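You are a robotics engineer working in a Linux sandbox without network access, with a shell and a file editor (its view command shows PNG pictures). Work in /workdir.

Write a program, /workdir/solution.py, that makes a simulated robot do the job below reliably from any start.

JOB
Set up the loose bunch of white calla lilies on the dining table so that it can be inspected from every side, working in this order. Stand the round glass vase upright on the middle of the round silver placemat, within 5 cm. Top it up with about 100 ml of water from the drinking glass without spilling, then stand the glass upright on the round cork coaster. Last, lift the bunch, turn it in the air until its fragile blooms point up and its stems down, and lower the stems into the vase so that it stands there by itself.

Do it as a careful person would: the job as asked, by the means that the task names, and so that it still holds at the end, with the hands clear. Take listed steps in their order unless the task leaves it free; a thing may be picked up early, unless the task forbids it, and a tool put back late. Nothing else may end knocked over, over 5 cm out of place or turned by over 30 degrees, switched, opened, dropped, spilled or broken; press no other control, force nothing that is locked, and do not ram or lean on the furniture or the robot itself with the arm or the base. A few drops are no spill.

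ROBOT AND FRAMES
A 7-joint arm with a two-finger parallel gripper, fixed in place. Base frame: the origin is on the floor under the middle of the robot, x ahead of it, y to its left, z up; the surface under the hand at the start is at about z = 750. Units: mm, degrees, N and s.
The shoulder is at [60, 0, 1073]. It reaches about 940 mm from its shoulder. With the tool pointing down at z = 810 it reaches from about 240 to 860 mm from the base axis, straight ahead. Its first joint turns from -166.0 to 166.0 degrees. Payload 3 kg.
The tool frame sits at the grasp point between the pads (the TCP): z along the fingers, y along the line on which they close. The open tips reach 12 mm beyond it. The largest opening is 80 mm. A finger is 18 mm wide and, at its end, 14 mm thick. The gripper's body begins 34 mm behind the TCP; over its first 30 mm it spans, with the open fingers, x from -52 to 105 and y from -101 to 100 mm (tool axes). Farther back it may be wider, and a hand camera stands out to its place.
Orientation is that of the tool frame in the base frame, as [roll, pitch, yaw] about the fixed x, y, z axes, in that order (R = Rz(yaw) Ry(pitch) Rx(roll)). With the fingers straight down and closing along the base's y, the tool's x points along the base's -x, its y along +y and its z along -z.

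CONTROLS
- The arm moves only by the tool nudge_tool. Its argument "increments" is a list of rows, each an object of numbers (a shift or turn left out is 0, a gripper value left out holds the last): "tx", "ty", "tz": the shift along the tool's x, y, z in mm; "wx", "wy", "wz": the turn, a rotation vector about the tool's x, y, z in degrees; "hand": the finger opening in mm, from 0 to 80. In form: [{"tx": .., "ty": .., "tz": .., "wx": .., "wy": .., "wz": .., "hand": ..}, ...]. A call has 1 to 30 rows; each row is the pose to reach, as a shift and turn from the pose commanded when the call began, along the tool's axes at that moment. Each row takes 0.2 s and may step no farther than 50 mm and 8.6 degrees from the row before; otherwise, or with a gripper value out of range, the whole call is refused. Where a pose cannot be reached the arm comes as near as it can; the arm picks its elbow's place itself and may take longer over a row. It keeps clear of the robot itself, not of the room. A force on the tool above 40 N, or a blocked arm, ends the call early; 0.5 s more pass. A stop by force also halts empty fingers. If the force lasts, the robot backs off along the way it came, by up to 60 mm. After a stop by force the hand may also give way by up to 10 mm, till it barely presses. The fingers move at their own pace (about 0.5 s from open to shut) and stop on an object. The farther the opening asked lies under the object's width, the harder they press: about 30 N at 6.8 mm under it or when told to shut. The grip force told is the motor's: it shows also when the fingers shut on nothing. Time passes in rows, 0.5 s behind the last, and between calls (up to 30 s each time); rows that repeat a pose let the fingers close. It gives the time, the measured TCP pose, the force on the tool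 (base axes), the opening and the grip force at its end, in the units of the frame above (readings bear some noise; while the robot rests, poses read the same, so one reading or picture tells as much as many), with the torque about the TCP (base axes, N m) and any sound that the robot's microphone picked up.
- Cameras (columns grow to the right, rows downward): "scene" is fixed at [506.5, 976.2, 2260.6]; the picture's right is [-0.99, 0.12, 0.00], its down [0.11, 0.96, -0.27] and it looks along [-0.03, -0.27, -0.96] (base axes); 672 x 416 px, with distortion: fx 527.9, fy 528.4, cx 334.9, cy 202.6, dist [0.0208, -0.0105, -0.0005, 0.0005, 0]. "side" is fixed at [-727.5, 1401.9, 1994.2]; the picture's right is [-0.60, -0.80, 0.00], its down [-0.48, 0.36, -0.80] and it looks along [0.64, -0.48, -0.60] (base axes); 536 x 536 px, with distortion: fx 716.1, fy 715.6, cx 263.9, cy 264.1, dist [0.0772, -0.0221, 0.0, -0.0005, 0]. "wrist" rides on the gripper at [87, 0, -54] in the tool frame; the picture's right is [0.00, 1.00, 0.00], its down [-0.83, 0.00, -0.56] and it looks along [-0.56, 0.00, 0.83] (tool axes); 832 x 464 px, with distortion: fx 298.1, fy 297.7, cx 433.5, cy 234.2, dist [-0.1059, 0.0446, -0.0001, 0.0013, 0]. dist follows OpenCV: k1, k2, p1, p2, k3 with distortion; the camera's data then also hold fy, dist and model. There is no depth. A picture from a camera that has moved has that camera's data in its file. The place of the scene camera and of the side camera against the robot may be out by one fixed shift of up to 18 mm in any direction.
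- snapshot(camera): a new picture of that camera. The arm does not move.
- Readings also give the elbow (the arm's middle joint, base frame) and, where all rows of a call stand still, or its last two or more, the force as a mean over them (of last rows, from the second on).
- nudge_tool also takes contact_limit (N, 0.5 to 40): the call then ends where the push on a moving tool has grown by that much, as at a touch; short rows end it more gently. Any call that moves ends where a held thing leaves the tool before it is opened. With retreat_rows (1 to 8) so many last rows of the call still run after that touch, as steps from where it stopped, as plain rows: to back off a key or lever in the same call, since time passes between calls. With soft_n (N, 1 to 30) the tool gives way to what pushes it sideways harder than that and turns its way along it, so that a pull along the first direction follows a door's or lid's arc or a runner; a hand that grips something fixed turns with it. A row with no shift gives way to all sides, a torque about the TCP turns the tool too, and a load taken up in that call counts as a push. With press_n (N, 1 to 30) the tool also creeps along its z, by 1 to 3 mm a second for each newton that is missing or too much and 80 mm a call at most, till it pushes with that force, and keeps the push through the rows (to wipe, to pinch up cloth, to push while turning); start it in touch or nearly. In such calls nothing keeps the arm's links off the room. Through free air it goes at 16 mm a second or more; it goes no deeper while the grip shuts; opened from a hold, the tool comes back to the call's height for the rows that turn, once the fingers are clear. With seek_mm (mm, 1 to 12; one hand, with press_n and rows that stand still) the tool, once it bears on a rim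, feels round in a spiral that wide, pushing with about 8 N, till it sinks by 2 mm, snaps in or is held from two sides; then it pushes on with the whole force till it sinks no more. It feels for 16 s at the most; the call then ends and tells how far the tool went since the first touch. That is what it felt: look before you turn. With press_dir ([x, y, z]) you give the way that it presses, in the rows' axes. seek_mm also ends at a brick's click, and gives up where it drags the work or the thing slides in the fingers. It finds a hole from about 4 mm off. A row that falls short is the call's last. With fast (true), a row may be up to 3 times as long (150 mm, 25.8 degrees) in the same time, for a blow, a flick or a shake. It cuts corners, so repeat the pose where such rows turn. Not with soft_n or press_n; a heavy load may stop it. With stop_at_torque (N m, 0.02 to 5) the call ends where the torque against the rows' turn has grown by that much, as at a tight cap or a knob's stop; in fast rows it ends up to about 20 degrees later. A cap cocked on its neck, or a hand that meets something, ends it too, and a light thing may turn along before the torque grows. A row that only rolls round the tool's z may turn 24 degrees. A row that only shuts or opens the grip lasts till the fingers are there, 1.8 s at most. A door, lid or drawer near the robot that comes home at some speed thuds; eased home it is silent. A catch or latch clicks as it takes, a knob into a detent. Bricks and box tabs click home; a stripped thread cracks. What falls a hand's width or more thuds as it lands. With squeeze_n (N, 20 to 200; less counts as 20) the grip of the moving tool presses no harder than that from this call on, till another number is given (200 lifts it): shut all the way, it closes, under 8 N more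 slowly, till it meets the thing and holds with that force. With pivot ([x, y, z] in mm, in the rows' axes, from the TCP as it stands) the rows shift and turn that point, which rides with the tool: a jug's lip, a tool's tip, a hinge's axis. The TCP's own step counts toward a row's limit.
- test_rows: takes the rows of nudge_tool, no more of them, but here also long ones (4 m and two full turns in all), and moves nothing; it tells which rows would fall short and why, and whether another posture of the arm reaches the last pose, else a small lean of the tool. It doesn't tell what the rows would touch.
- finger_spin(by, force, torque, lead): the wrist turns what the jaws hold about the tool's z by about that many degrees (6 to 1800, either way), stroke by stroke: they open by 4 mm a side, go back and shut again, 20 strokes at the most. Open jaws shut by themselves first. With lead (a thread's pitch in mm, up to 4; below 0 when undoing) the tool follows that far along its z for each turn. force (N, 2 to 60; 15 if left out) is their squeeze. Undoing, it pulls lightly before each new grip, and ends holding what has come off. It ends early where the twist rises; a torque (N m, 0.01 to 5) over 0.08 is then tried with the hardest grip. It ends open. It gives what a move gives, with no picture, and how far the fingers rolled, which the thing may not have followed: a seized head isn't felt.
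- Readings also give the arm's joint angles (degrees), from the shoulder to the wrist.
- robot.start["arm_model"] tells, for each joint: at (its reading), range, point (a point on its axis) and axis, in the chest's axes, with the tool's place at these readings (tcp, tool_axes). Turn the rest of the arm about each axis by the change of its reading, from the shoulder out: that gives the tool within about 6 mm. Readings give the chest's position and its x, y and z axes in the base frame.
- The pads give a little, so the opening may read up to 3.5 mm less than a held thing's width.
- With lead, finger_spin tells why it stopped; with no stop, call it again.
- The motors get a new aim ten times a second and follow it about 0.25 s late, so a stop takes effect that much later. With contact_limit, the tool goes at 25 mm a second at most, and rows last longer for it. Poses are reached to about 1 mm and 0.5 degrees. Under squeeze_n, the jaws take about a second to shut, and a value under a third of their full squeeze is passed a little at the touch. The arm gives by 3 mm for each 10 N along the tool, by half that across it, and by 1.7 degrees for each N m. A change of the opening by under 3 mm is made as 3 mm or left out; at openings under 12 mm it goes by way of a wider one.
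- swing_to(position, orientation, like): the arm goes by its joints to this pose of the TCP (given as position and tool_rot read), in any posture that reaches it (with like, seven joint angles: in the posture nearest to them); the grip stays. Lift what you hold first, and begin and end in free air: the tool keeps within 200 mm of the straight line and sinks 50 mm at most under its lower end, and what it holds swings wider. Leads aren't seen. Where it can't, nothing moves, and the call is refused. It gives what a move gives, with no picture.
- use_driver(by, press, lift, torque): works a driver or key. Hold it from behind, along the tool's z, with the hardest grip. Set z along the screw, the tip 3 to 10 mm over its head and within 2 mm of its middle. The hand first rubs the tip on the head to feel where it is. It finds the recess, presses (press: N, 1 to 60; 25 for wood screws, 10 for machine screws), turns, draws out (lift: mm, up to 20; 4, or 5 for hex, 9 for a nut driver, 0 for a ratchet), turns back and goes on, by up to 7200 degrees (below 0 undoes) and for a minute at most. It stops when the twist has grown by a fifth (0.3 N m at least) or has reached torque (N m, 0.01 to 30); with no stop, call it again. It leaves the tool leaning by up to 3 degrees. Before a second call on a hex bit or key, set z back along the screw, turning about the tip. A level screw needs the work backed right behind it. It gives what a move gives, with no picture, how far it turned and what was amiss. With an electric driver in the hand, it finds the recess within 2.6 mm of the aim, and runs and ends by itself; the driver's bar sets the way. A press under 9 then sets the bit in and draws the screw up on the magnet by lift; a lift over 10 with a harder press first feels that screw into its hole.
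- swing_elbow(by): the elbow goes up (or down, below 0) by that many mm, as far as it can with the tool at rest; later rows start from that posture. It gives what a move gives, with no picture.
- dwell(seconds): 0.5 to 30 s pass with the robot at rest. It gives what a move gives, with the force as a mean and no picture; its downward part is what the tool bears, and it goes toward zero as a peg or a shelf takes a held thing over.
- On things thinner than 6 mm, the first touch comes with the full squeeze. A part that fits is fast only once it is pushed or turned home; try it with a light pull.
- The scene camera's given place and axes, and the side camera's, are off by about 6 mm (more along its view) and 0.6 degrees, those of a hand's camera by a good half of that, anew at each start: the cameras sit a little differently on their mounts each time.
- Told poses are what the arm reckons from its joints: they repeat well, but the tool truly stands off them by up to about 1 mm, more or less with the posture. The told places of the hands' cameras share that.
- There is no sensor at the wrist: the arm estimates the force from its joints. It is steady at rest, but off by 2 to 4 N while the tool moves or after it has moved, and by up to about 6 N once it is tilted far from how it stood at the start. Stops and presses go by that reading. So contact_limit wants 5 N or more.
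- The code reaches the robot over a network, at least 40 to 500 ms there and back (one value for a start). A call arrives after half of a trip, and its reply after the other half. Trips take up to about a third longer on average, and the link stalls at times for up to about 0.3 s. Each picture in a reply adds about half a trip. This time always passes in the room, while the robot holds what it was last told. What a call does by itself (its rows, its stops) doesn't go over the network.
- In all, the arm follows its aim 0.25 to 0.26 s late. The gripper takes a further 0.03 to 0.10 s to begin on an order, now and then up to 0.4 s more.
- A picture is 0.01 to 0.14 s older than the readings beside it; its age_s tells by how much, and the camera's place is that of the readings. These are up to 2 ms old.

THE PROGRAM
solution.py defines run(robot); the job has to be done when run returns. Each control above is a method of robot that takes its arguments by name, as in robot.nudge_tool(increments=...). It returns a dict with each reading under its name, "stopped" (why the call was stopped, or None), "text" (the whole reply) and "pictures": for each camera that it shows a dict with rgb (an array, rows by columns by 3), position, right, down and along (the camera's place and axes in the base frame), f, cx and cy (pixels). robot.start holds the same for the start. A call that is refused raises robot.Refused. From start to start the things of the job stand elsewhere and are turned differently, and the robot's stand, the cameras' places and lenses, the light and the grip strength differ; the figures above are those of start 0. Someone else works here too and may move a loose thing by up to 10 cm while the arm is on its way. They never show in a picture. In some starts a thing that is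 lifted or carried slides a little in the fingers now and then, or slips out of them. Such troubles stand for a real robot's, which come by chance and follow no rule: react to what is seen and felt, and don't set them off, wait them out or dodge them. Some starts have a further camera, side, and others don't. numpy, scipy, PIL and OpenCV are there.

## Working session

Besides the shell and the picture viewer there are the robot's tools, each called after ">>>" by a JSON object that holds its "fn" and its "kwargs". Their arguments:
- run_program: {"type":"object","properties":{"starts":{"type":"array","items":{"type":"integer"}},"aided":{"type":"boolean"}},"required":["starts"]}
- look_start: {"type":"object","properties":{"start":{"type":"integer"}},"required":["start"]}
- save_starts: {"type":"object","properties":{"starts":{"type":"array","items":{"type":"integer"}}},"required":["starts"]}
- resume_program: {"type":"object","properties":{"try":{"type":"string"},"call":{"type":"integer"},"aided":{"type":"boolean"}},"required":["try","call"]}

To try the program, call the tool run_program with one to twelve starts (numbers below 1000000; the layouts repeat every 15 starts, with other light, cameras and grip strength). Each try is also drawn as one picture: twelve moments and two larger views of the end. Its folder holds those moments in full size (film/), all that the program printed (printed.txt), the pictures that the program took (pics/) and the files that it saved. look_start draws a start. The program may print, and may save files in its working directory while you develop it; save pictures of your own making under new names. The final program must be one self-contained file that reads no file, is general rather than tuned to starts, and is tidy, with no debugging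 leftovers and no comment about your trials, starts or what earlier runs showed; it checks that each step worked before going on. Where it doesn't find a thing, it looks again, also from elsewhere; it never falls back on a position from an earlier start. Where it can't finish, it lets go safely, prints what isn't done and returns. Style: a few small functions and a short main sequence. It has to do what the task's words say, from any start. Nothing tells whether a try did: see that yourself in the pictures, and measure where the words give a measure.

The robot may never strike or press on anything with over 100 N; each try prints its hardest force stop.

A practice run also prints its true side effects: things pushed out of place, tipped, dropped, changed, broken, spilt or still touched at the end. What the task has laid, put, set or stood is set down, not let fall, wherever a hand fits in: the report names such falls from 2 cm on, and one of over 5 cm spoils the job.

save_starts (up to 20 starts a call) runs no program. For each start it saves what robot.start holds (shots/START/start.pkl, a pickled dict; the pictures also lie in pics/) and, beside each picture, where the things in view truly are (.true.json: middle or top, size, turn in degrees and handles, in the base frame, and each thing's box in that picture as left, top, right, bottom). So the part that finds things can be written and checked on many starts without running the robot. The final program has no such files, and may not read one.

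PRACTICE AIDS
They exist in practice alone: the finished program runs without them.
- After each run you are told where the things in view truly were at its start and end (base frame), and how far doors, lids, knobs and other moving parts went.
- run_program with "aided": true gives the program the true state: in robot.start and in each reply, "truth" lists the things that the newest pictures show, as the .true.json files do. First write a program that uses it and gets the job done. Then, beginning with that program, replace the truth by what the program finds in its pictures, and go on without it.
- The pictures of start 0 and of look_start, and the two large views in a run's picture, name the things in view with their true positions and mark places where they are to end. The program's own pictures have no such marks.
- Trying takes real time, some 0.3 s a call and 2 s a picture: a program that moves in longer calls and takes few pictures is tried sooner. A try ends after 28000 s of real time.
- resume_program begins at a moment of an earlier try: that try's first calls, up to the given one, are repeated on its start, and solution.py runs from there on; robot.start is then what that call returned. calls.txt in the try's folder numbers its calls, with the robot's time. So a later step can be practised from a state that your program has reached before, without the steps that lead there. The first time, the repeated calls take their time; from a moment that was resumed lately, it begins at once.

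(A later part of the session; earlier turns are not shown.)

>>> {"fn": "run_program", "kwargs": {"starts": [56,58,59,60,61,62,63,64,65,66,67,72]}}

```text
start 56: the program ran to its end; ended at 365 s after 204 calls; force stops 0; side effects: none; picture: runs/054_start56/film.png
truly, at the start (base frame, mm): glass vase middle [310.0, 500.0, 805.0], turned -90.0 degrees; round placemat middle [616.0, 484.0, 751.0], turned -90.0 degrees; drinking glass middle [356.0, 308.0, 805.0], turned 96.0 degrees; cork coaster middle [170.0, 303.0, 753.0], turned 86.0 degrees; calla lily bunch middle [399.0, 842.0, 903.0], turned -90.0 degrees; glass vase top [310.0, 500.0, 757.0], turned -90.0 degrees; dial middle [-40.0, 310.0, 798.0], turned to 0.0 degrees (shut 0.0, open 355.0); mobile phone middle [-50.0, 425.0, 754.0], turned -159.0 degrees; kitchen timer middle [-40.0, 310.0, 767.0], turned 180.0 degrees; pen middle [-20.0, 535.0, 755.0], turned 12.0 degrees; water jug middle [-270.0, 370.0, 855.0], turned 110.0 degrees; notebook middle [-40.0, 680.0, 756.0], turned -170.0 degrees
truly, at the end (base frame, mm): glass vase middle [615.0, 450.0, 806.0], turned -115.0 degrees; round placemat middle [616.0, 484.0, 751.0], turned -90.0 degrees; drinking glass middle [169.0, 301.0, 811.0], turned 128.0 degrees; cork coaster middle [170.0, 303.0, 753.0], turned 86.0 degrees; calla lily bunch middle [616.0, 461.0, 911.0], turned -74.0 degrees; glass vase top [615.0, 450.0, 759.0], turned -115.0 degrees
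truly, parts that move: dial turns from 0 (shut) to 355 (open) degrees: 0 at the start, 0 to 0 on the way, 0 at the end; escape key slides from 0 (shut) to 2 (open) mm: -0 at the start, -0 to -0 on the way, -0 at the end; grave key slides from 0 (shut) to 2 (open) mm: -0 at the start, -0 to -0 on the way, -0 at the end; dim key slides from 0 (shut) to 2 (open) mm: -0 at the start, -0 to -0 on the way, -0 at the end; 1 key slides from 0 (shut) to 2 (open) mm: -0 at the start, -0 to -0 on the way, -0 at the end; tab key slides from 0 (shut) to 2 (open) mm: -0 at the start, -0 to -0 on the way, -0 at the end; bright key slides from 0 (shut) to 2 (open) mm: -0 at the start, -0 to -0 on the way, -0 at the end; 2 key slides from 0 (shut) to 2 (open) mm: -0 at the start, -0 to -0 on the way, -0 at the end
Done; 98 ml went into the vase.
water [159, 60] slip {'vase': '0mm 0°', 'glass': '4mm 2°', 'bunch': '0mm 6°'} pics 79

start 58: the program ran to its end; ended at 331 s after 236 calls; force stops 0; side effects: none; picture: runs/054_start58/film.png
truly, at the start (base frame, mm): glass vase middle [260.0, 500.0, 805.0], turned -90.0 degrees; round placemat middle [566.0, 484.0, 751.0], turned -90.0 degrees; drinking glass middle [114.0, 465.0, 805.0], turned 114.0 degrees; cork coaster middle [148.0, 284.0, 753.0], turned -136.0 degrees; calla lily bunch middle [349.0, 842.0, 903.0], turned -90.0 degrees; glass vase top [260.0, 500.0, 757.0], turned -90.0 degrees; dial middle [-90.0, 310.0, 798.0], turned to 0.0 degrees (shut 0.0, open 355.0); pen middle [-70.0, 535.0, 755.0], turned 12.0 degrees; mobile phone middle [-100.0, 425.0, 754.0], turned -159.0 degrees; kitchen timer middle [-90.0, 310.0, 767.0], turned 180.0 degrees; water jug middle [-320.0, 370.0,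 855.0], turned 110.0 degrees; notebook middle [-90.0, 680.0, 756.0], turned -170.0 degrees
truly, at the end (base frame, mm): glass vase middle [565.0, 450.0, 806.0], turned -113.0 degrees; round placemat middle [566.0, 484.0, 751.0], turned -90.0 degrees; drinking glass middle [147.0, 284.0, 811.0], turned 114.0 degrees; cork coaster middle [148.0, 284.0, 753.0], turned -136.0 degrees; calla lily bunch middle [561.0, 464.0, 911.0], turned -66.0 degrees; glass vase top [565.0, 450.0, 759.0], turned -113.0 degrees; dial middle [-90.0, 310.0, 798.0], turned to 0.0 degrees (shut 0.0, open 355.0); mobile phone middle [-100.0, 425.0, 754.0], turned -159.0 degrees; kitchen timer middle [-90.0, 310.0, 767.0], turned 180.0 degrees; pen middle [-70.0, 535.0, 755.0], turned 12.0 degrees; notebook middle [-90.0, 680.0, 756.0], turned -170.0 degrees
truly, parts that move: dial turns from 0 (shut) to 355 (open) degrees: 0 at the start, 0 to 0 on the way, 0 at the end; escape key slides from 0 (shut) to 2 (open) mm: -0 at the start, -0 to -0 on the way, -0 at the end; grave key slides from 0 (shut) to 2 (open) mm: -0 at the start, -0 to -0 on the way, -0 at the end; dim key slides from 0 (shut) to 2 (open) mm: -0 at the start, -0 to -0 on the way, -0 at the end; 1 key slides from 0 (shut) to 2 (open) mm: -0 at the start, -0 to -0 on the way, -0 at the end; tab key slides from 0 (shut) to 2 (open) mm: -0 at the start, -0 to -0 on the way, -0 at the end; bright key slides from 0 (shut) to 2 (open) mm: -0 at the start, -0 to -0 on the way, -0 at the end; 2 key slides from 0 (shut) to 2 (open) mm: -0 at the start, -0 to -0 on the way, -0 at the end
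Done; 94 ml went into the vase.
water [152, 58] slip {'vase': '0mm 0°', 'glass': '1mm 1°', 'bunch': '0mm 5°'} pics 96

start 59: the program ran to its end; ended at 333 s after 216 calls; force stops 0; side effects: none; picture: runs/054_start59/film.png
truly, at the start (base frame, mm): glass vase middle [160.0, 500.0, 805.0], turned -90.0 degrees; round placemat middle [466.0, 484.0, 751.0], turned -90.0 degrees; drinking glass middle [151.0, 372.0, 805.0], turned -176.0 degrees; cork coaster middle [29.0, 334.0, 753.0], turned 156.0 degrees; calla lily bunch middle [249.0, 842.0, 903.0], turned -90.0 degrees
truly, at the end (base frame, mm): glass vase middle [460.0, 450.0, 806.0], turned -120.0 degrees; round placemat middle [466.0, 484.0, 751.0], turned -90.0 degrees; drinking glass middle [29.0, 333.0, 811.0], turned -146.0 degrees; cork coaster middle [28.0, 334.0, 753.0], turned 155.0 degrees; calla lily bunch middle [456.0, 463.0, 911.0], turned -70.0 degrees
truly, parts that move: dial turns from 0 (shut) to 355 (open) degrees: 0 at the start, 0 to 0 on the way, 0 at the end; grave key slides from 0 (shut) to 2 (open) mm: -0 at the start, -0 to -0 on the way, -0 at the end; 1 key slides from 0 (shut) to 2 (open) mm: -0 at the start, -0 to -0 on the way, -0 at the end; tab key slides from 0 (shut) to 2 (open) mm: -0 at the start, -0 to -0 on the way, -0 at the end; 2 key slides from 0 (shut) to 2 (open) mm: -0 at the start, -0 to -0 on the way, -0 at the end; caps lock key slides from 0 (shut) to 2 (open) mm: -0 at the start, -0 to -0 on the way, -0 at the end; Q key slides from 0 (shut) to 2 (open) mm: -0 at the start, -0 to -0 on the way, -0 at the end; 3 key slides from 0 (shut) to 2 (open) mm: -0 at the start, -0 to -0 on the way, -0 at the end
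Done; 98 ml went into the vase.
water [159, 61] slip {'vase': '0mm 0°', 'glass': '2mm 2°', 'bunch': '0mm 5°'} pics 86

start 60: the program ran to its end; ended at 326 s after 226 calls; force stops 0; side effects: none; picture: runs/054_start60/film.png
truly, at the start (base frame, mm): glass vase middle [310.0, 500.0, 805.0], turned -90.0 degrees; round placemat middle [616.0, 484.0, 751.0], turned -90.0 degrees; drinking glass middle [178.0, 259.0, 805.0], turned -179.0 degrees; cork coaster middle [136.0, 401.0, 753.0], turned -156.0 degrees; calla lily bunch middle [399.0, 842.0, 903.0], turned -90.0 degrees; glass vase top [310.0, 500.0, 757.0], turned -90.0 degrees; dial middle [-40.0, 310.0, 798.0], turned to 0.0 degrees (shut 0.0, open 355.0); kitchen timer middle [-40.0, 310.0, 767.0], turned 180.0 degrees; mobile phone middle [-50.0, 425.0, 754.0], turned -159.0 degrees; pen middle [-20.0, 535.0, 755.0], turned 12.0 degrees; water jug middle [-270.0, 370.0, 855.0], turned 110.0 degrees
truly, at the end (base frame, mm): glass vase middle [611.0, 450.0, 806.0], turned -114.0 degrees; round placemat middle [616.0, 484.0, 751.0], turned -90.0 degrees; drinking glass middle [138.0, 403.0, 811.0], turned -179.0 degrees; cork coaster middle [136.0, 401.0, 753.0], turned -156.0 degrees; calla lily bunch middle [608.0, 464.0, 911.0], turned -75.0 degrees; glass vase top [611.0, 450.0, 759.0], turned -114.0 degrees
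truly, parts that move: dial turns from 0 (shut) to 355 (open) degrees: 0 at the start, 0 to 0 on the way, 0 at the end; escape key slides from 0 (shut) to 2 (open) mm: -0 at the start, -0 to -0 on the way, -0 at the end; grave key slides from 0 (shut) to 2 (open) mm: -0 at the start, -0 to -0 on the way, -0 at the end; dim key slides from 0 (shut) to 2 (open) mm: -0 at the start, -0 to -0 on the way, -0 at the end; 1 key slides from 0 (shut) to 2 (open) mm: -0 at the start, -0 to -0 on the way, -0 at the end; tab key slides from 0 (shut) to 2 (open) mm: -0 at the start, -0 to -0 on the way, -0 at the end; bright key slides from 0 (shut) to 2 (open) mm: -0 at the start, -0 to -0 on the way, -0 at the end; 2 key slides from 0 (shut) to 2 (open) mm: -0 at the start, -0 to -0 on the way, -0 at the end
Done; 95 ml went into the vase.
water [144, 49] slip {'vase': '0mm 0°', 'glass': '1mm 1°', 'bunch': '0mm 5°'} pics 88

start 61: the program ran to its end; ended at 421 s after 215 calls; force stops 0; side effects: none; picture: runs/054_start61/film.png
truly, at the start (base frame, mm): glass vase middle [260.0, 550.0, 805.0], turned -90.0 degrees; round placemat middle [566.0, 534.0, 751.0], turned -90.0 degrees; drinking glass middle [262.0, 411.0, 805.0], turned 7.0 degrees; cork coaster middle [93.0, 424.0, 753.0], turned 134.0 degrees; calla lily bunch middle [349.0, 892.0, 903.0], turned -90.0 degrees; glass vase top [260.0, 550.0, 757.0], turned -90.0 degrees; dial middle [-90.0, 360.0, 798.0], turned to 0.0 degrees (shut 0.0, open 355.0); mobile phone middle [-100.0, 475.0, 754.0], turned -159.0 degrees; kitchen timer middle [-90.0, 360.0, 767.0], turned 180.0 degrees; pen middle [-70.0, 585.0, 755.0], turned 12.0 degrees; water jug middle [-320.0, 420.0, 855.0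], turned 110.0 degrees
truly, at the end (base frame, mm): glass vase middle [565.0, 502.0, 806.0], turned -115.0 degrees; round placemat middle [566.0, 534.0, 751.0], turned -90.0 degrees; drinking glass middle [90.0, 423.0, 811.0], turned 7.0 degrees; cork coaster middle [93.0, 424.0, 753.0], turned 134.0 degrees; calla lily bunch middle [558.0, 515.0, 911.0], turned -69.0 degrees; glass vase top [565.0, 502.0, 759.0], turned -115.0 degrees
truly, parts that move: dial turns from 0 (shut) to 355 (open) degrees: 0 at the start, 0 to 0 on the way, 0 at the end; escape key slides from 0 (shut) to 2 (open) mm: -0 at the start, -0 to -0 on the way, -0 at the end; grave key slides from 0 (shut) to 2 (open) mm: -0 at the start, -0 to -0 on the way, -0 at the end; dim key slides from 0 (shut) to 2 (open) mm: -0 at the start, -0 to -0 on the way, -0 at the end; 1 key slides from 0 (shut) to 2 (open) mm: -0 at the start, -0 to -0 on the way, -0 at the end; tab key slides from 0 (shut) to 2 (open) mm: -0 at the start, -0 to -0 on the way, -0 at the end; bright key slides from 0 (shut) to 2 (open) mm: -0 at the start, -0 to -0 on the way, -0 at the end; 2 key slides from 0 (shut) to 2 (open) mm: -0 at the start, -0 to -0 on the way, -0 at the end
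Done; 98 ml went into the vase.
water [155, 57] slip {'vase': '0mm 0°', 'glass': '1mm 1°', 'bunch': '0mm 5°'} pics 84

start 62: the program ran to its end; ended at 349 s after 209 calls; force stops 0; side effects: none; picture: runs/054_start62/film.png
truly, at the start (base frame, mm): glass vase middle [210.0, 500.0, 805.0], turned -90.0 degrees; round placemat middle [516.0, 484.0, 751.0], turned -90.0 degrees; drinking glass middle [44.0, 427.0, 805.0], turned -70.0 degrees; cork coaster middle [120.0, 286.0, 753.0], turned -64.0 degrees; calla lily bunch middle [299.0, 842.0, 903.0], turned -90.0 degrees; glass vase top [210.0, 500.0, 757.0], turned -90.0 degrees; pen middle [-120.0, 535.0, 755.0], turned 12.0 degrees
truly, at the end (base frame, mm): glass vase middle [514.0, 452.0, 806.0], turned -121.0 degrees; round placemat middle [516.0, 484.0, 751.0], turned -90.0 degrees; drinking glass middle [123.0, 287.0, 811.0], turned -71.0 degrees; cork coaster middle [120.0, 286.0, 753.0], turned -64.0 degrees; calla lily bunch middle [514.0, 465.0, 911.0], turned -71.0 degrees; glass vase top [514.0, 452.0, 759.0], turned -121.0 degrees
truly, parts that move: dial turns from 0 (shut) to 355 (open) degrees: 0 at the start, 0 to 0 on the way, 0 at the end; escape key slides from 0 (shut) to 2 (open) mm: -0 at the start, -0 to -0 on the way, -0 at the end; grave key slides from 0 (shut) to 2 (open) mm: -0 at the start, -0 to -0 on the way, -0 at the end; dim key slides from 0 (shut) to 2 (open) mm: -0 at the start, -0 to -0 on the way, -0 at the end; 1 key slides from 0 (shut) to 2 (open) mm: -0 at the start, -0 to -0 on the way, -0 at the end; tab key slides from 0 (shut) to 2 (open) mm: -0 at the start, -0 to -0 on the way, -0 at the end; bright key slides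 from 0 (shut) to 2 (open) mm: -0 at the start, -0 to -0 on the way, -0 at the end; 2 key slides from 0 (shut) to 2 (open) mm: -0 at the start, -0 to -0 on the way, -0 at the end
Done; 98 ml went into the vase.
water [137, 39] slip {'vase': '0mm 0°', 'glass': '1mm 0°', 'bunch': '0mm 4°'} pics 82

start 63: the program ran to its end; ended at 427 s after 241 calls; force stops 0; side effects: none; picture: runs/054_start63/film.png
truly, at the start (base frame, mm): glass vase middle [310.0, 500.0, 805.0], turned -90.0 degrees; round placemat middle [616.0, 484.0, 751.0], turned -90.0 degrees; drinking glass middle [257.0, 369.0, 805.0], turned -83.0 degrees; cork coaster middle [107.0, 312.0, 753.0], turned 43.0 degrees; calla lily bunch middle [399.0, 842.0, 903.0], turned -90.0 degrees; glass vase top [310.0, 500.0, 757.0], turned -90.0 degrees
truly, at the end (base frame, mm): glass vase middle [616.0, 450.0, 806.0], turned -115.0 degrees; round placemat middle [616.0, 484.0, 751.0], turned -90.0 degrees; drinking glass middle [106.0, 311.0, 811.0], turned -83.0 degrees; cork coaster middle [107.0, 312.0, 753.0], turned 43.0 degrees; calla lily bunch middle [618.0, 465.0, 911.0], turned -76.0 degrees; glass vase top [616.0, 450.0, 759.0], turned -115.0 degrees
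truly, parts that move: laptop lid turns from 0 (shut) to 105 (open) degrees: 101.5 at the start, 101.5 to 101.5 on the way, 101.5 at the end; dial turns from 0 (shut) to 355 (open) degrees: 0 at the start, 0 to 0 on the way, 0 at the end; escape key slides from 0 (shut) to 2 (open) mm: -0 at the start, -0 to -0 on the way, -0 at the end; tab key slides from 0 (shut) to 2 (open) mm: -0 at the start, -0 to -0 on the way, -0 at the end; caps lock key slides from 0 (shut) to 2 (open) mm: -0 at the start, -0 to -0 on the way, -0 at the end; left shift key slides from 0 (shut) to 2 (open) mm: -0 at the start, -0 to -0 on the way, -0 at the end; A key slides from 0 (shut) to 2 (open) mm: -0 at the start, -0 to -0 on the way, -0 at the end; control key slides from 0 (shut) to 2 (open) mm: -0 at the start, -0 to -0 on the way, -0 at the end
Done; 109 ml went into the vase.
water [154, 45] slip {'vase': '0mm 0°', 'glass': '1mm 0°', 'bunch': '0mm 6°'} pics 98

start 64: the program ran to its end; ended at 453 s after 281 calls; force stops 0; side effects: none; picture: runs/054_start64/film.png
truly, at the start (base frame, mm): glass vase middle [210.0, 500.0, 805.0], turned -90.0 degrees; round placemat middle [516.0, 484.0, 751.0], turned -90.0 degrees; drinking glass middle [199.0, 349.0, 805.0], turned -82.0 degrees; cork coaster middle [33.0, 465.0, 753.0], turned -82.0 degrees; calla lily bunch middle [299.0, 842.0, 903.0], turned -90.0 degrees; glass vase top [210.0, 500.0, 757.0], turned -90.0 degrees
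truly, at the end (base frame, mm): glass vase middle [519.0, 448.0, 806.0], turned -119.0 degrees; round placemat middle [516.0, 484.0, 751.0], turned -90.0 degrees; drinking glass middle [37.0, 463.0, 811.0], turned -82.0 degrees; cork coaster middle [33.0, 465.0, 753.0], turned -82.0 degrees; calla lily bunch middle [514.0, 460.0, 911.0], turned -64.0 degrees; glass vase top [519.0, 448.0, 759.0], turned -119.0 degrees
truly, parts that move: dial turns from 0 (shut) to 355 (open) degrees: 0 at the start, 0 to 0 on the way, 0 at the end; grave key slides from 0 (shut) to 2 (open) mm: -0 at the start, -0 to -0 on the way, -0 at the end; tab key slides from 0 (shut) to 2 (open) mm: -0 at the start, -0 to -0 on the way, -0 at the end; caps lock key slides from 0 (shut) to 2 (open) mm: -0 at the start, -0 to -0 on the way, -0 at the end; Q key slides from 0 (shut) to 2 (open) mm: -0 at the start, -0 to -0 on the way, -0 at the end; left shift key slides from 0 (shut) to 2 (open) mm: -0 at the start, -0 to -0 on the way, -0 at the end; W key slides from 0 (shut) to 2 (open) mm: -0 at the start, -0 to -0 on the way, -0 at the end; A key slides from 0 (shut) to 2 (open) mm: -0 at the start, -0 to -0 on the way, -0 at the end
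Trying again: there is no place to look from.
Trying again: there is no place to look from.
Trying again: there is no place to look from.
Done; 94 ml went into the vase.
water [152, 59] slip {'vase': '0mm 0°', 'glass': '1mm 0°', 'bunch': '0mm 6°'} pics 113

start 65: the program ran to its end; ended at 322 s after 196 calls; force stops 0; side effects: none; picture: runs/054_start65/film.png
truly, at the start (base frame, mm): glass vase middle [500.0, -160.0, 805.0], turned 180.0 degrees; round placemat middle [484.0, -466.0, 751.0], turned -180.0 degrees; drinking glass middle [354.0, -152.0, 805.0], turned 58.0 degrees; cork coaster middle [341.0, 45.0, 753.0], turned 174.0 degrees; calla lily bunch middle [842.0, -249.0, 903.0], turned 180.0 degrees; glass vase top [500.0, -160.0, 757.0], turned 180.0 degrees
truly, at the end (base frame, mm): glass vase middle [452.0, -472.0, 806.0], turned 150.0 degrees; round placemat middle [484.0, -466.0, 751.0], turned 180.0 degrees; drinking glass middle [344.0, 42.0, 811.0], turned 57.0 degrees; cork coaster middle [341.0, 45.0, 753.0], turned 174.0 degrees; calla lily bunch middle [466.0, -472.0, 911.0], turned -153.0 degrees; glass vase top [452.0, -472.0, 759.0], turned 150.0 degrees; dial middle [310.0, 190.0, 798.0], turned to 0.0 degrees (shut 0.0, open 355.0)
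truly, parts that move: dial turns from 0 (shut) to 355 (open) degrees: 0 at the start, 0 to 0 on the way, 0 at the end; escape key slides from 0 (shut) to 2 (open) mm: -0 at the start, -0 to -0 on the way, -0 at the end; grave key slides from 0 (shut) to 2 (open) mm: -0 at the start, -0 to -0 on the way, -0 at the end; dim key slides from 0 (shut) to 2 (open) mm: -0 at the start, -0 to -0 on the way, -0 at the end; 1 key slides from 0 (shut) to 2 (open) mm: -0 at the start, -0 to -0 on the way, -0 at the end; tab key slides from 0 (shut) to 2 (open) mm: -0 at the start, -0 to -0 on the way, -0 at the end; bright key slides from 0 (shut) to 2 (open) mm: -0 at the start, -0 to -0 on the way, -0 at the end; 2 key slides from 0 (shut) to 2 (open) mm: -0 at the start, -0 to -0 on the way, -0 at the end
Done; 98 ml went into the vase.
water [144, 46] slip {'vase': '0mm 0°', 'glass': '1mm 2°', 'bunch': '2mm 8°'} pics 77

start 66: the program ran to its end; ended at 366 s after 253 calls; force stops 0; side effects: none; picture: runs/054_start66/film.png
truly, at the start (base frame, mm): glass vase middle [260.0, 500.0, 805.0], turned -90.0 degrees; round placemat middle [566.0, 484.0, 751.0], turned -90.0 degrees; drinking glass middle [264.0, 275.0, 805.0], turned -97.0 degrees; cork coaster middle [119.0, 475.0, 753.0], turned 91.0 degrees; calla lily bunch middle [349.0, 842.0, 903.0], turned -90.0 degrees; glass vase top [260.0, 500.0, 757.0], turned -90.0 degrees
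truly, at the end (base frame, mm): glass vase middle [563.0, 448.0, 806.0], turned -120.0 degrees; round placemat middle [566.0, 484.0, 751.0], turned -90.0 degrees; drinking glass middle [120.0, 477.0, 811.0], turned -97.0 degrees; cork coaster middle [119.0, 475.0, 753.0], turned 91.0 degrees; calla lily bunch middle [555.0, 461.0, 911.0], turned -62.0 degrees; glass vase top [563.0, 448.0, 759.0], turned -120.0 degrees
truly, parts that move: laptop lid turns from 0 (shut) to 105 (open) degrees: 101.5 at the start, 101.5 to 101.6 on the way, 101.6 at the end; dial turns from 0 (shut) to 355 (open) degrees: 0 at the start, 0 to 0 on the way, 0 at the end; escape key slides from 0 (shut) to 2 (open) mm: -0 at the start, -0 to -0 on the way, -0 at the end; grave key slides from 0 (shut) to 2 (open) mm: -0 at the start, -0 to -0 on the way, -0 at the end; dim key slides from 0 (shut) to 2 (open) mm: -0 at the start, -0 to -0 on the way, -0 at the end; 1 key slides from 0 (shut) to 2 (open) mm: -0 at the start, -0 to -0 on the way, -0 at the end; tab key slides from 0 (shut) to 2 (open) mm: -0 at the start, -0 to -0 on the way, -0 at the end; bright key slides from 0 (shut) to 2 (open) mm: -0 at the start, -0 to -0 on the way, -0 at the end
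Trying again: the glass has slipped in the fingers.
Done; 99 ml went into the vase.
water [155, 56] slip {'vase': '0mm 0°', 'glass': '2mm 0°', 'bunch': '0mm 9°'} pics 96

start 67: the program ran to its end; ended at 340 s after 230 calls; force stops 0; side effects: none; picture: runs/054_start67/film.png
truly, at the start (base frame, mm): glass vase middle [210.0, 500.0, 805.0], turned -90.0 degrees; round placemat middle [516.0, 484.0, 751.0], turned -90.0 degrees; drinking glass middle [58.0, 333.0, 805.0], turned -18.0 degrees; cork coaster middle [30.0, 477.0, 753.0], turned -11.0 degrees; calla lily bunch middle [299.0, 842.0, 903.0], turned -90.0 degrees; glass vase top [210.0, 500.0, 757.0], turned -90.0 degrees; dial middle [-140.0, 310.0, 798.0], turned to 0.0 degrees (shut 0.0, open 355.0); kitchen timer middle [-140.0, 310.0, 767.0], turned 180.0 degrees; mobile phone middle [-150.0, 425.0, 754.0], turned -159.0 degrees
truly, at the end (base frame, mm): glass vase middle [512.0, 450.0, 806.0], turned -118.0 degrees; round placemat middle [516.0, 484.0, 751.0], turned -90.0 degrees; drinking glass middle [31.0, 478.0, 811.0], turned -18.0 degrees; cork coaster middle [30.0, 477.0, 753.0], turned -11.0 degrees; calla lily bunch middle [507.0, 464.0, 911.0], turned -79.0 degrees; glass vase top [512.0, 450.0, 759.0], turned -118.0 degrees
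truly, parts that move: dial turns from 0 (shut) to 355 (open) degrees: 0 at the start, 0 to 0 on the way, 0 at the end; escape key slides from 0 (shut) to 2 (open) mm: -0 at the start, -0 to -0 on the way, -0 at the end; grave key slides from 0 (shut) to 2 (open) mm: -0 at the start, -0 to -0 on the way, -0 at the end; dim key slides from 0 (shut) to 2 (open) mm: -0 at the start, -0 to -0 on the way, -0 at the end; 1 key slides from 0 (shut) to 2 (open) mm: -0 at the start, -0 to -0 on the way, -0 at the end; tab key slides from 0 (shut) to 2 (open) mm: -0 at the start, -0 to -0 on the way, -0 at the end; bright key slides from 0 (shut) to 2 (open) mm: -0 at the start, -0 to -0 on the way, -0 at the end; 2 key slides from 0 (shut) to 2 (open) mm: -0 at the start, -0 to -0 on the way, -0 at the end
Done; 99 ml went into the vase.
water [154, 55] slip {'vase': '0mm 0°', 'glass': '2mm 1°', 'bunch': '0mm 5°'} pics 94

start 72: the program ran to its end; ended at 506 s after 303 calls; force stops 0; side effects: none; picture: runs/054_start72/film.png
truly, at the start (base frame, mm): glass vase middle [750.0, 160.0, 805.0], turned 0.0 degrees; round placemat middle [766.0, 466.0, 751.0], turned 0.0 degrees; drinking glass middle [944.0, -27.0, 805.0], turned 171.0 degrees; cork coaster middle [828.0, -59.0, 753.0], turned -165.0 degrees; calla lily bunch middle [408.0, 249.0, 903.0], turned 0.0 degrees; glass vase top [750.0, 160.0, 757.0], turned 0.0 degrees
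truly, at the end (base frame, mm): glass vase middle [752.0, 436.0, 806.0], turned 20.0 degrees; round placemat middle [766.0, 466.0, 751.0], turned 0.0 degrees; drinking glass middle [829.0, -61.0, 811.0], turned -148.0 degrees; cork coaster middle [828.0, -59.0, 753.0], turned -165.0 degrees; calla lily bunch middle [748.0, 425.0, 911.0], turned 88.0 degrees; glass vase top [752.0, 436.0, 759.0], turned 20.0 degrees
truly, parts that move: laptop lid turns from 0 (shut) to 105 (open) degrees: 101.5 at the start, 101.5 to 101.5 on the way, 101.5 at the end; dial turns from 0 (shut) to 355 (open) degrees: 0 at the start, 0 to 0 on the way, 0 at the end; escape key slides from 0 (shut) to 2 (open) mm: -0 at the start, -0 to -0 on the way, -0 at the end; grave key slides from 0 (shut) to 2 (open) mm: -0 at the start, -0 to -0 on the way, -0 at the end; dim key slides from 0 (shut) to 2 (open) mm: -0 at the start, -0 to -0 on the way, -0 at the end; 1 key slides from 0 (shut) to 2 (open) mm: -0 at the start, -0 to -0 on the way, -0 at the end; tab key slides from 0 (shut) to 2 (open) mm: -0 at the start, -0 to -0 on the way, -0 at the end; bright key slides from 0 (shut) to 2 (open) mm: -0 at the start, -0 to -0 on the way, -0 at the end
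Trying again: there is no room to seat the bunch.
Trying again: there is no room to seat the bunch.
Done; 95 ml went into the vase.
water [139, 45] slip {'vase': '0mm 0°', 'glass': '7mm 2°', 'bunch': '2mm 1°'} pics 113
```

```bash
cd /workdir; ls runs/054_start64; grep -v '^   held' runs/054_start64/trace.txt | cut -c1-200 | head -120
```

```text
calls.txt
film
film.png
log.pkl
pics
printed.txt
solution.py
trace.txt
   refine mat [526. 482. 750.] 0.58
   refine mat [-262.  726.  750.] 0.18
   refine mat [-251.  656.  750.] 0.15
   refine mat [-780. -392.  750.] 0.17
   locate mat 1 [526. 482. 750.] 0.58
   refine coaster [ 43. 460. 750.] 0.36
   refine coaster [594. -74. 750.] 0.22
   refine coaster [-488. -103.  750.] 0.11
   refine coaster [-229.   45.  750.] 0.13
   locate coaster 1 [ 43. 460. 750.] 0.36
   refine vase [215. 500. 750.] 0.49
   refine vase [689. -35. 750.] 0.07
   refine vase [-94. 669. 750.] 0.04
   refine vase [ 271. -730.  750.] 0.03
   locate vase 1 [215. 500. 750.] 0.49
   locate mat 2 [510. 484. 750.] 0.93
   locate coaster 2 [ 29. 463. 750.] 0.88
   locate vase 2 [207. 498. 750.] 0.94
   locate glass 2 [197. 347. 750.] 0.45
survey t 8.8 pic 7 ma [510. 484. 750.] co [ 29. 463. 750.] va [207. 498. 750.] gl [197. 347. 750.] cpu 4
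   refine bunch [304. 830. 750.] 0.34
   refine bunch [-484. -237.  750.] 0.37
   refine bunch [-522. -232.  750.] 0.32
   refine bunch [-461. -236.  750.] 0.37
   locate bunch 1 [-484. -237.  750.] 0.37
   locate mat 2 [516. 481. 750.] 0.85
   locate coaster 2 [ 35. 462. 750.] 0.86
   locate vase 2 [211. 497. 750.] 0.94
   locate glass 2 [201. 347. 750.] 0.46
survey t 21.4 pic 11 ma [516. 481. 750.] co [ 35. 462. 750.] va [211. 497. 750.] gl [201. 347. 750.] cpu 1
   refine bunch [304. 830. 750.] 0.28
   refine bunch [-517. -236.  750.] 0.32
   refine bunch [-565. -262.  750.] 0.26
   refine bunch [-543. -213.  750.] 0.28
   locate bunch 1 [-517. -236.  750.] 0.32
   locate bunch 2 [299. 825. 750.] 0.44
   locate bunch 3 [299. 825. 750.] 0.44
   refine bunch [304. 830. 750.] 0.32
   refine bunch [-611. -260.  750.] 0.18
   refine bunch [-612. -284.  750.] 0.22
   refine bunch [329. 816. 750.] 0.10
   locate bunch 1 [304. 830. 750.] 0.32
swing off [-8. -0.  8.  0. -1. -0.  1.]
   locate bunch 3 [298. 826. 750.] 0.40
   locate bunch 3 [227.  33. 750.] 0.39
   locate bunch 3 [297. 828. 750.] 0.45
   locate bunch 3 [289. -54. 750.] 0.42
   locate bunch 3 [299. 827. 750.] 0.47
survey t 62.1 pic 21 bu [299. 827. 750.] cpu 18
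   refine mat [527. 482. 750.] 0.60
   refine mat [527. 482. 750.] 0.60
   refine mat [527. 482. 750.] 0.60
   refine mat [527. 482. 750.] 0.60
   locate mat 1 [527. 482. 750.] 0.60
   refine mat [527. 482. 750.] 0.57
   refine mat [527. 482. 750.] 0.57
   refine mat [527. 482. 750.] 0.57
   refine mat [527. 482. 750.] 0.57
   locate mat 1 [527. 482. 750.] 0.57
travel t 67.4 best 25.7 az 73 grip [  0.   0. 105.] [ 70. -10.   4. 138.   1.  53. -60.]
   refine vase [210. 501. 750.] 0.99
  again pic 23 va [210. 498. 750.]
   refine vase [209. 499. 750.] 1.00
  again pic 24 va [210. 498. 750.]
   refine vase [208. 499. 750.] 0.82
  again pic 25 va [209. 500. 750.]
vase put_down t 104.0 az 44 off [ 0.3 -0.1  0.2] [-3.3, -0.9, -0.4]
swing off [ 7.  0. -7. -0. -0. -0.  0.]
   locate mat 2 [518. 484. 750.] 0.90
   locate coaster 2 [ 36. 463. 750.] 0.90
   locate vase 2 [522. 447. 752.] 0.66
   locate glass 2 [200. 346. 750.] 0.50
survey t 116.1 pic 27 ma [518. 484. 750.] co [ 36. 463. 750.] va [522. 447. 752.] gl [200. 346. 750.] cpu 1
   locate bunch 2 [298. 829. 750.] 0.41
swing off [-3. -1.  8. -0. -7.  1.  1.]
   locate bunch 3 [298. 829. 750.] 0.44
   refine bunch [304. 830. 750.] 0.27
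   refine bunch [-461. -236.  750.] 0.37
   refine bunch [329. 816. 750.] 0.09
   refine bunch [-348. -216.  750.] 0.26
   locate bunch 1 [-461. -236.  750.] 0.37
   locate mat 2 [514. 480. 750.] 0.96
   locate coaster 2 [ 37. 462. 750.] 0.78
   locate vase 2 [520. 447. 752.] 0.85
   locate glass 2 [201. 346. 750.] 0.44
survey t 142.3 pic 33 ma [514. 480. 750.] co [ 37. 462. 750.] va [520. 447. 752.] gl [201. 346. 750.] cpu 1
swing off [-2. -1.  7.  2. -6. -0.  1.]
   locate bunch 2 [297. 828. 750.] 0.39
   locate bunch 3 [297. 830. 750.] 0.39
   refine bunch [304. 830. 750.] 0.27
   refine bunch [-478. -224.  750.] 0.37
   refine bunch [-330. -221.  750.] 0.26
   refine bunch [-457. -227.  750.] 0.37
   locate bunch 1 [-478. -224.  750.] 0.37
   locate mat 2 [518. 482. 750.] 0.79
   locate coaster 2 [ 37. 462. 750.] 0.86
   locate vase 2 [521. 447. 752.] 0.75
   locate glass 2 [200. 346. 750.] 0.52
survey t 170.2 pic 39 ma [518. 482. 750.] co [ 37. 462. 750.] va [521. 447. 752.] gl [200. 346. 750.] cpu 1
swing off [ 3. -4. -7.  9.  6. -4. -1.]
   locate bunch 2 [296. 828. 750.] 0.44
   locate bunch 3 [296. 828. 750.] 0.48
survey t 182.0 pic 42 bu [296. 828. 750.] cpu 2
travel t 194.3 best 12.0 az 150 grip [-5.  0. 56.] [ 26.  -0.   0. 141.  56. 100.  32.]
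   refine glass [195. 348. 750.] 0.47
  again pic 43 gl [199. 347. 750.]
   refine glass [197. 348. 750.] 0.58
  again pic 44 gl [198. 348. 750.]
   refine glass [198. 347. 750.] 0.59
  again pic 45 gl [198. 348. 750.]
   level 58.5 pic 48
   level 58.5 pic 49
water 152.10179153986869
  best_of 15.4 cpu 0
   refine vase [516. 447. 752.] 0.56
  again pic 62 va [521. 447. 752.]
   level 28.0 pic 81
   level 28.5 pic 82
water 58.5727362336424
  best_of 24.4 cpu 0
```

```bash
cd /workdir; grep -v '^   held\|^   locate\|^   level' runs/054_start72/trace.txt | cut -c1-200 | head -120; echo; grep -v '^   held\|^   locate\|^   level' runs/054_start66/trace.txt | cut -c1-200 | head -120
```

```text
   refine mat [760. 474. 750.] 0.91
   refine mat [290. 276. 750.] 0.19
   refine mat [760. 474. 750.] 0.91
   refine mat [238. 304. 750.] 0.15
   refine coaster [822. -46. 750.] 0.96
   refine coaster [ 134. -164.  750.] 0.16
   refine coaster [  30. -165.  750.] 0.11
   refine coaster [822. -46. 750.] 0.96
   refine vase [403. 320. 750.] 0.21
   refine vase [541. 248. 750.] 0.09
   refine vase [ 670. -180.  750.] 0.09
   refine vase [ 570. -148.  750.] 0.05
survey t 31.6 pic 13 ma [768. 466. 750.] co [824. -58. 750.] va [753. 159. 750.] gl [943. -25. 750.] cpu 10
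   refine bunch [417. 256. 750.] 0.56
   refine bunch [441. 261. 750.] 0.10
   refine bunch [442. 269. 750.] 0.14
   refine bunch [422. 274. 750.] 0.19
survey t 43.3 pic 16 bu [420. 248. 750.] cpu 3
   refine mat [760. 474. 750.] 0.91
   refine mat [760. 474. 750.] 0.91
   refine mat [760. 474. 750.] 0.91
   refine mat [760. 474. 750.] 0.91
   refine mat [760. 474. 750.] 0.91
   refine mat [760. 474. 750.] 0.91
   refine mat [760. 474. 750.] 0.91
   refine mat [760. 474. 750.] 0.91
travel t 51.0 best 5.4 az 13 grip [  0.   0. 105.] [-10.  17.  25. 108. -10.  44.   6.]
   refine vase [750. 160. 750.] 0.99
  again pic 18 va [751. 159. 750.]
   refine vase [751. 161. 750.] 0.97
  again pic 19 va [751. 160. 750.]
   refine vase [752. 161. 750.] 0.40
  again pic 20 va [751. 161. 750.]
vase put_down t 90.0 az 32 off [0.5 0.6 1.3] [1.2, -0.7, 0.4]
survey t 101.8 pic 22 ma [766. 462. 750.] co [827. -60. 750.] va [753. 436. 752.] gl [941. -30. 750.] cpu 1
survey t 106.9 pic 24 bu [421. 247. 750.] cpu 1
travel t 126.4 best 2.2 az 30 grip [-5.  0. 56.] [-15.  38.   7.  87. 110.  40.  50.]
   refine glass [943. -24. 750.] 0.55
  again pic 25 gl [942. -29. 750.]
   refine glass [944. -27. 750.] 0.63
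  again pic 26 gl [943. -27. 750.]
   refine glass [944. -26. 750.] 0.66
  again pic 27 gl [944. -26. 750.]
water 139.31329624820944
  best_of 5.5 cpu 1
   refine vase [750. 436. 752.] 0.80
  again pic 44 va [752. 436. 752.]
water 44.54616148579684
  best_of 3.3 cpu 1
glass put_down t 263.4 az 75 off [0.2 0.  0.7] [1.3, -2.8, 1.8]
survey t 279.3 pic 71 ma [766. 464. 750.] co [826. -59. 750.] va [753. 437. 752.] gl [829. -63. 756.] cpu 1
survey t 285.6 pic 73 bu [420. 247. 750.] cpu 1
travel t 294.4 best 3.8 az 0 grip [-14.  52. 122.] [-64. -46. 128.  91. -40. 112. -43.]
   refine bunch [420. 250. 750.] 0.77
  again pic 74 bu [419. 248. 750.]
   refine bunch [418. 252. 750.] 0.57
  again pic 75 bu [420. 249. 750.]
   refine bunch [418. 251. 750.] 0.50
  again pic 76 bu [418. 251. 750.]
   refine bunch [418. 251. 750.] 0.50
  again pic 77 bu [418. 250. 750.]
   refine bunch [421. 249. 750.] 0.49
  again pic 78 bu [418. 251. 750.]
  best_of 0.0 cpu 1
bunch put_down t 318.1 az -1 off [0.3 0.6 0.9] [-0.9, 0.3, 10.7]
survey t 343.9 pic 81 ma [764. 468. 750.] co [825. -55. 750.] va [750. 441. 752.] gl [826. -60. 756.] cpu 1
survey t 348.5 pic 83 bu [419. 248. 750.] cpu 1
travel t 353.3 best 4.2 az 0 grip [-16.  52. 123.] [  56.   27.   22.   90.  -54.  118. -185.]
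   refine bunch [417. 248. 750.] 0.77
  again pic 84 bu [418. 248. 750.]
   refine bunch [419. 242. 750.] 0.72
  again pic 85 bu [418. 248. 750.]
   refine bunch [421. 246. 750.] 0.68
  again pic 86 bu [419. 246. 750.]
   refine bunch [419. 248. 750.] 0.68
  again pic 87 bu [419. 245. 750.]
   refine bunch [420. 251. 750.] 0.69
  again pic 88 bu [420. 249. 750.]
  best_of 0.0 cpu 1
bunch put_down t 375.7 az -0 off [ 0.7  0.7 -0.4] [-1.7, 0.8, 5.4]
survey t 396.1 pic 91 ma [764. 468. 750.] co [825. -55. 750.] va [749. 441. 752.] gl [826. -60. 756.] cpu 1
swing off [ 14.   0. -14.  -0.  -0.   0.   0.]
survey t 403.0 pic 93 bu [420. 248. 750.] cpu 1
travel t 409.6 best 5.4 az -1 grip [-16.  52. 123.] [  56.   29.   21.   87.  -54.  120. -185.]
   refine bunch [419. 248. 750.] 0.79
  again pic 94 bu [420. 248. 750.]
   refine bunch [420. 247. 750.] 0.71
  again pic 95 bu [420. 248. 750.]
   refine bunch [421. 247. 750.] 0.69
  again pic 96 bu [420. 247. 750.]
   refine bunch [422. 248. 750.] 0.69
  again pic 97 bu [421. 247. 750.]
   refine bunch [421. 250. 750.] 0.69
  again pic 98 bu [421. 250. 750.]
  best_of 2.6 cpu 1
bunch put_down t 472.0 az 89 off [-0.2 -0.2 -0.1] [-1.1, -3.6, -1.2]
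swing off [ 6. -0. -7.  0.  1. -1. -0.]
in vase True [746. 442. 759.] lean 1
survey t 505.4 pic 113 ma [766. 466. 750.] co [827. -55. 750.] gl [826. -59. 756.] cpu 1

   refine mat [564. 490. 750.] 0.79
   refine mat [366.  55. 750.] 0.21
   refine mat [-382.  226.  750.] 0.15
   refine mat [-210.  688.  750.] 0.23
   refine coaster [118. 483. 750.] 0.69
   refine coaster [ 638. -124.  750.] 0.24
   refine coaster [ 752. -137.  750.] 0.20
   refine coaster [-251.  198.  750.] 0.18
   refine vase [259. 506. 750.] 0.93
   refine vase [-450.  419.  750.] 0.19
   refine vase [-85. -74. 750.] 0.07
   refine vase [-52. 716. 750.] 0.06
swing off [ 6.  0. -6. -0.  0.  0. -0.]
swing off [-6. -0.  7.  0. -1. -0.  0.]
survey t 18.1 pic 9 ma [566. 478. 750.] co [121. 472. 750.] va [261. 497. 750.] gl [264. 276. 750.] cpu 6
   refine bunch [350. 838. 750.] 0.52
   refine bunch [336. 879. 750.] 0.14
   refine bunch [363. 826. 750.] 0.15
   refine bunch [376. 877. 750.] 0.08
survey t 23.6 pic 12 bu [349. 830. 750.] cpu 3
   refine mat [564. 490. 750.] 0.79
   refine mat [564. 490. 750.] 0.79
   refine mat [564. 490. 750.] 0.79
   refine mat [564. 490. 750.] 0.79
   refine mat [566. 490. 750.] 0.67
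   refine mat [566. 490. 750.] 0.67
   refine mat [566. 490. 750.] 0.67
   refine mat [566. 490. 750.] 0.67
travel t 31.0 best 33.3 az 68 grip [  0.   0. 105.] [ 40.  -8.  27. 134.   5.  53. -33.]
   refine vase [261. 498. 750.] 0.98
  again pic 14 va [261. 498. 750.]
   refine vase [261. 499. 750.] 1.00
  again pic 15 va [261. 498. 750.]
   refine vase [261. 499. 750.] 0.86
  again pic 16 va [261. 499. 750.]
vase put_down t 64.4 az 42 off [ 0.   0.1 -0.3] [-0.1, 0.1, -2.5]
survey t 76.4 pic 18 ma [564. 482. 750.] co [121. 475. 750.] va [564. 447. 752.] gl [263. 275. 750.] cpu 1
survey t 81.8 pic 20 bu [348. 829. 750.] cpu 1
swing off [ 6.  0. -7. -0.  0.  0. -1.]
travel t 93.4 best 13.0 az 150 grip [-5.  0. 56.] [ 24.   5.  -9. 134.  46. 108.  28.]
   refine glass [262. 273. 750.] 0.49
  again pic 21 gl [263. 274. 750.]
   refine glass [265. 272. 750.] 0.51
  again pic 22 gl [264. 274. 750.]
   refine glass [266. 272. 750.] 0.53
  again pic 23 gl [265. 272. 750.]
glass put_down t 111.4 az 150 off [ 0.2 -0.3 -1.3] [-0.4, -5.6, 0.9]
survey t 126.7 pic 27 ma [568. 482. 750.] co [121. 475. 750.] va [564. 447. 752.] gl [266. 273. 750.] cpu 1
survey t 135.4 pic 29 bu [349. 826. 750.] cpu 1
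swing off [-6. -0.  6.  0. -0. -0.  0.]
swing off [-6. -0.  6.  0.  0.  0. -0.]
travel t 142.9 best 13.0 az 135 grip [-5.  0. 56.] [ 29.  -4. -21. 145.  53. 100.  31.]
   refine glass [265. 272. 750.] 0.45
  again pic 30 gl [265. 273. 750.]
   refine glass [266. 272. 750.] 0.47
  again pic 31 gl [266. 273. 750.]
   refine glass [267. 270. 750.] 0.49
  again pic 32 gl [266. 271. 750.]
water 154.51406471474246
  best_of 18.8 cpu 0
   refine vase [564. 445. 752.] 0.78
  again pic 47 va [564. 447. 752.]
water 55.605045007696816
  best_of 24.7 cpu 0
glass put_down t 256.9 az 135 off [-0.1  0.3 -1.7] [-0.4, -1.7, 1.7]
survey t 272.5 pic 74 ma [562. 482. 750.] co [121. 472. 750.] va [563. 446. 752.] gl [120. 476. 756.] cpu 1
survey t 278.6 pic 76 bu [349. 826. 750.] cpu 1
travel t 286.9 best 8.2 az -90 grip [ 47.  40. 122.] [-21.  27.  83. 121. 138.  28.  32.]
   refine bunch [349. 827. 750.] 0.59
  again pic 77 bu [349. 827. 750.]
   refine bunch [349. 827. 750.] 0.74
  again pic 78 bu [349. 827. 750.]
   refine bunch [350. 828. 750.] 0.56
  again pic 79 bu [349. 827. 750.]
   refine bunch [350. 824. 750.] 0.79
  again pic 80 bu [349. 826. 750.]
   refine bunch [350. 824. 750.] 0.75
  again pic 81 bu [349. 825. 750.]
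  best_of 5.4 cpu 1
bunch put_down t 337.6 az -65 off [0.9 3.8 0.4] [-0.3, -2.9, -1.4]
in vase True [564. 446. 759.] lean 1
survey t 366.1 pic 96 ma [562. 482. 750.] co [122. 475. 750.] gl [120. 477. 756.] cpu 1
```

```bash
cd /workdir; export OMP_NUM_THREADS=1 OPENBLAS_NUM_THREADS=1; cat dev/pics.py; cat dev/data.py; python3 dev/pics.py 054_start64 12,13,14,16,18,20 3 0.6; ls runs/054_start64/pics | head -30
```

```text
import sys,glob,cv2,numpy as np,os
run=sys.argv[1]; ks=[int(k) for k in sys.argv[2].split(',')]; cols=int(sys.argv[3]) if len(sys.argv)>3 else 2; sc=float(sys.argv[4]) if len(sys.argv)>4 else .75
F=sorted(g for g in glob.glob('/workdir/runs/'+run+'/pics/*.png') if not os.path.basename(g).startswith('000'))
ims=[]
for k in ks:
    im=cv2.imread(F[k-1]); im=cv2.resize(im,(int(832*sc),int(464*sc)),interpolation=cv2.INTER_AREA); cv2.putText(im,str(k),(5,20),0,.7,(0,255,255),2); ims.append(im)
while len(ims)%cols: ims.append(0*ims[0])
cv2.imwrite('/workdir/pics/tile.png',np.vstack([np.hstack(ims[i:i+cols]) for i in range(0,len(ims),cols)]))
exec(open('/workdir/dev/s0.py').read())
import sys,time
NAMES = {'mat': 'round placemat', 'coaster': 'cork coaster', 'vase': 'glass vase', 'glass': 'drinking glass', 'bunch': 'calla lily bunch'}
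def dataset(pattern):
    out=[]
    for f in sorted(sum([glob.glob('/workdir/runs/'+p) for p in pattern.split()],[])):
        c='/tmp/cache2_'+os.path.basename(f)+'.pkl'
        if not os.path.exists(c):
            L=pickle.load(open(f+'/log.pkl','rb')); F=sorted(g for g in glob.glob(f+'/pics/*.png') if not os.path.basename(g).startswith('000'))
            if len(L)!=len(F): print('skip',f); continue
            m=np.median([mount_error(load(g)) for g,e in [(g,e) for g,e in zip(F,L) if e['camera']=='wrist' and e['gap']>79][:5]],0); tint={}
            for g,e in zip(F,L):
                if e['camera'] not in tint: tint[e['camera']]=tint_of(load(g))
                e.update(file=g,mount=m,tint=tint[e['camera']],run=os.path.basename(f),tool=frame(e['p'],Rotation.from_euler('xyz',e['rot'],degrees=True).as_matrix()))
            pickle.dump(L,open(c,'wb'))
        out+=pickle.load(open(c,'rb'))
    return out
def view_of(e): return View(load(e['file']),e['tint'],e['mount'],placed(e['tool'],fingers(e['gap']))) if e['camera']=='wrist' else View(load(e['file']),e['tint'])
def shot(i):
    S=pickle.load(open(f'/workdir/shots/{i}/start.pkl','rb')); T={}
    for c in ('scene','side','wrist'):
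        f=f'/workdir/shots/{i}/pics/000_{c}.true.json'
        for t in json.load(open(f))['things'] if os.path.exists(f) else ():
            if 'centre' in t: T[t['name']]=t
    P={k:frame(np.r_[T[n]['centre'][:2],TABLE],spin(2,T[n]['yaw'])) for k,n in NAMES.items()}; P['bunch']=P['bunch']@frame([13,-1,0])
    return S,P
def err(A,B):
    d=spot(A)-spot(B); return '%.0f,%.0f'%(d[0],d[1])
000_scene.json
000_scene.png
000_side.json
000_side.png
000_wrist.json
000_wrist.png
001_wrist.json
001_wrist.png
002_scene.json
002_scene.png
003_scene.json
003_scene.png
004_scene.json
004_scene.png
005_scene.json
005_scene.png
008_wrist.json
008_wrist.png
011_wrist.json
011_wrist.png
012_scene.json
012_scene.png
013_scene.json
013_scene.png
016_wrist.json
016_wrist.png
020_wrist.json
020_wrist.png
021_scene.json
021_scene.png
```

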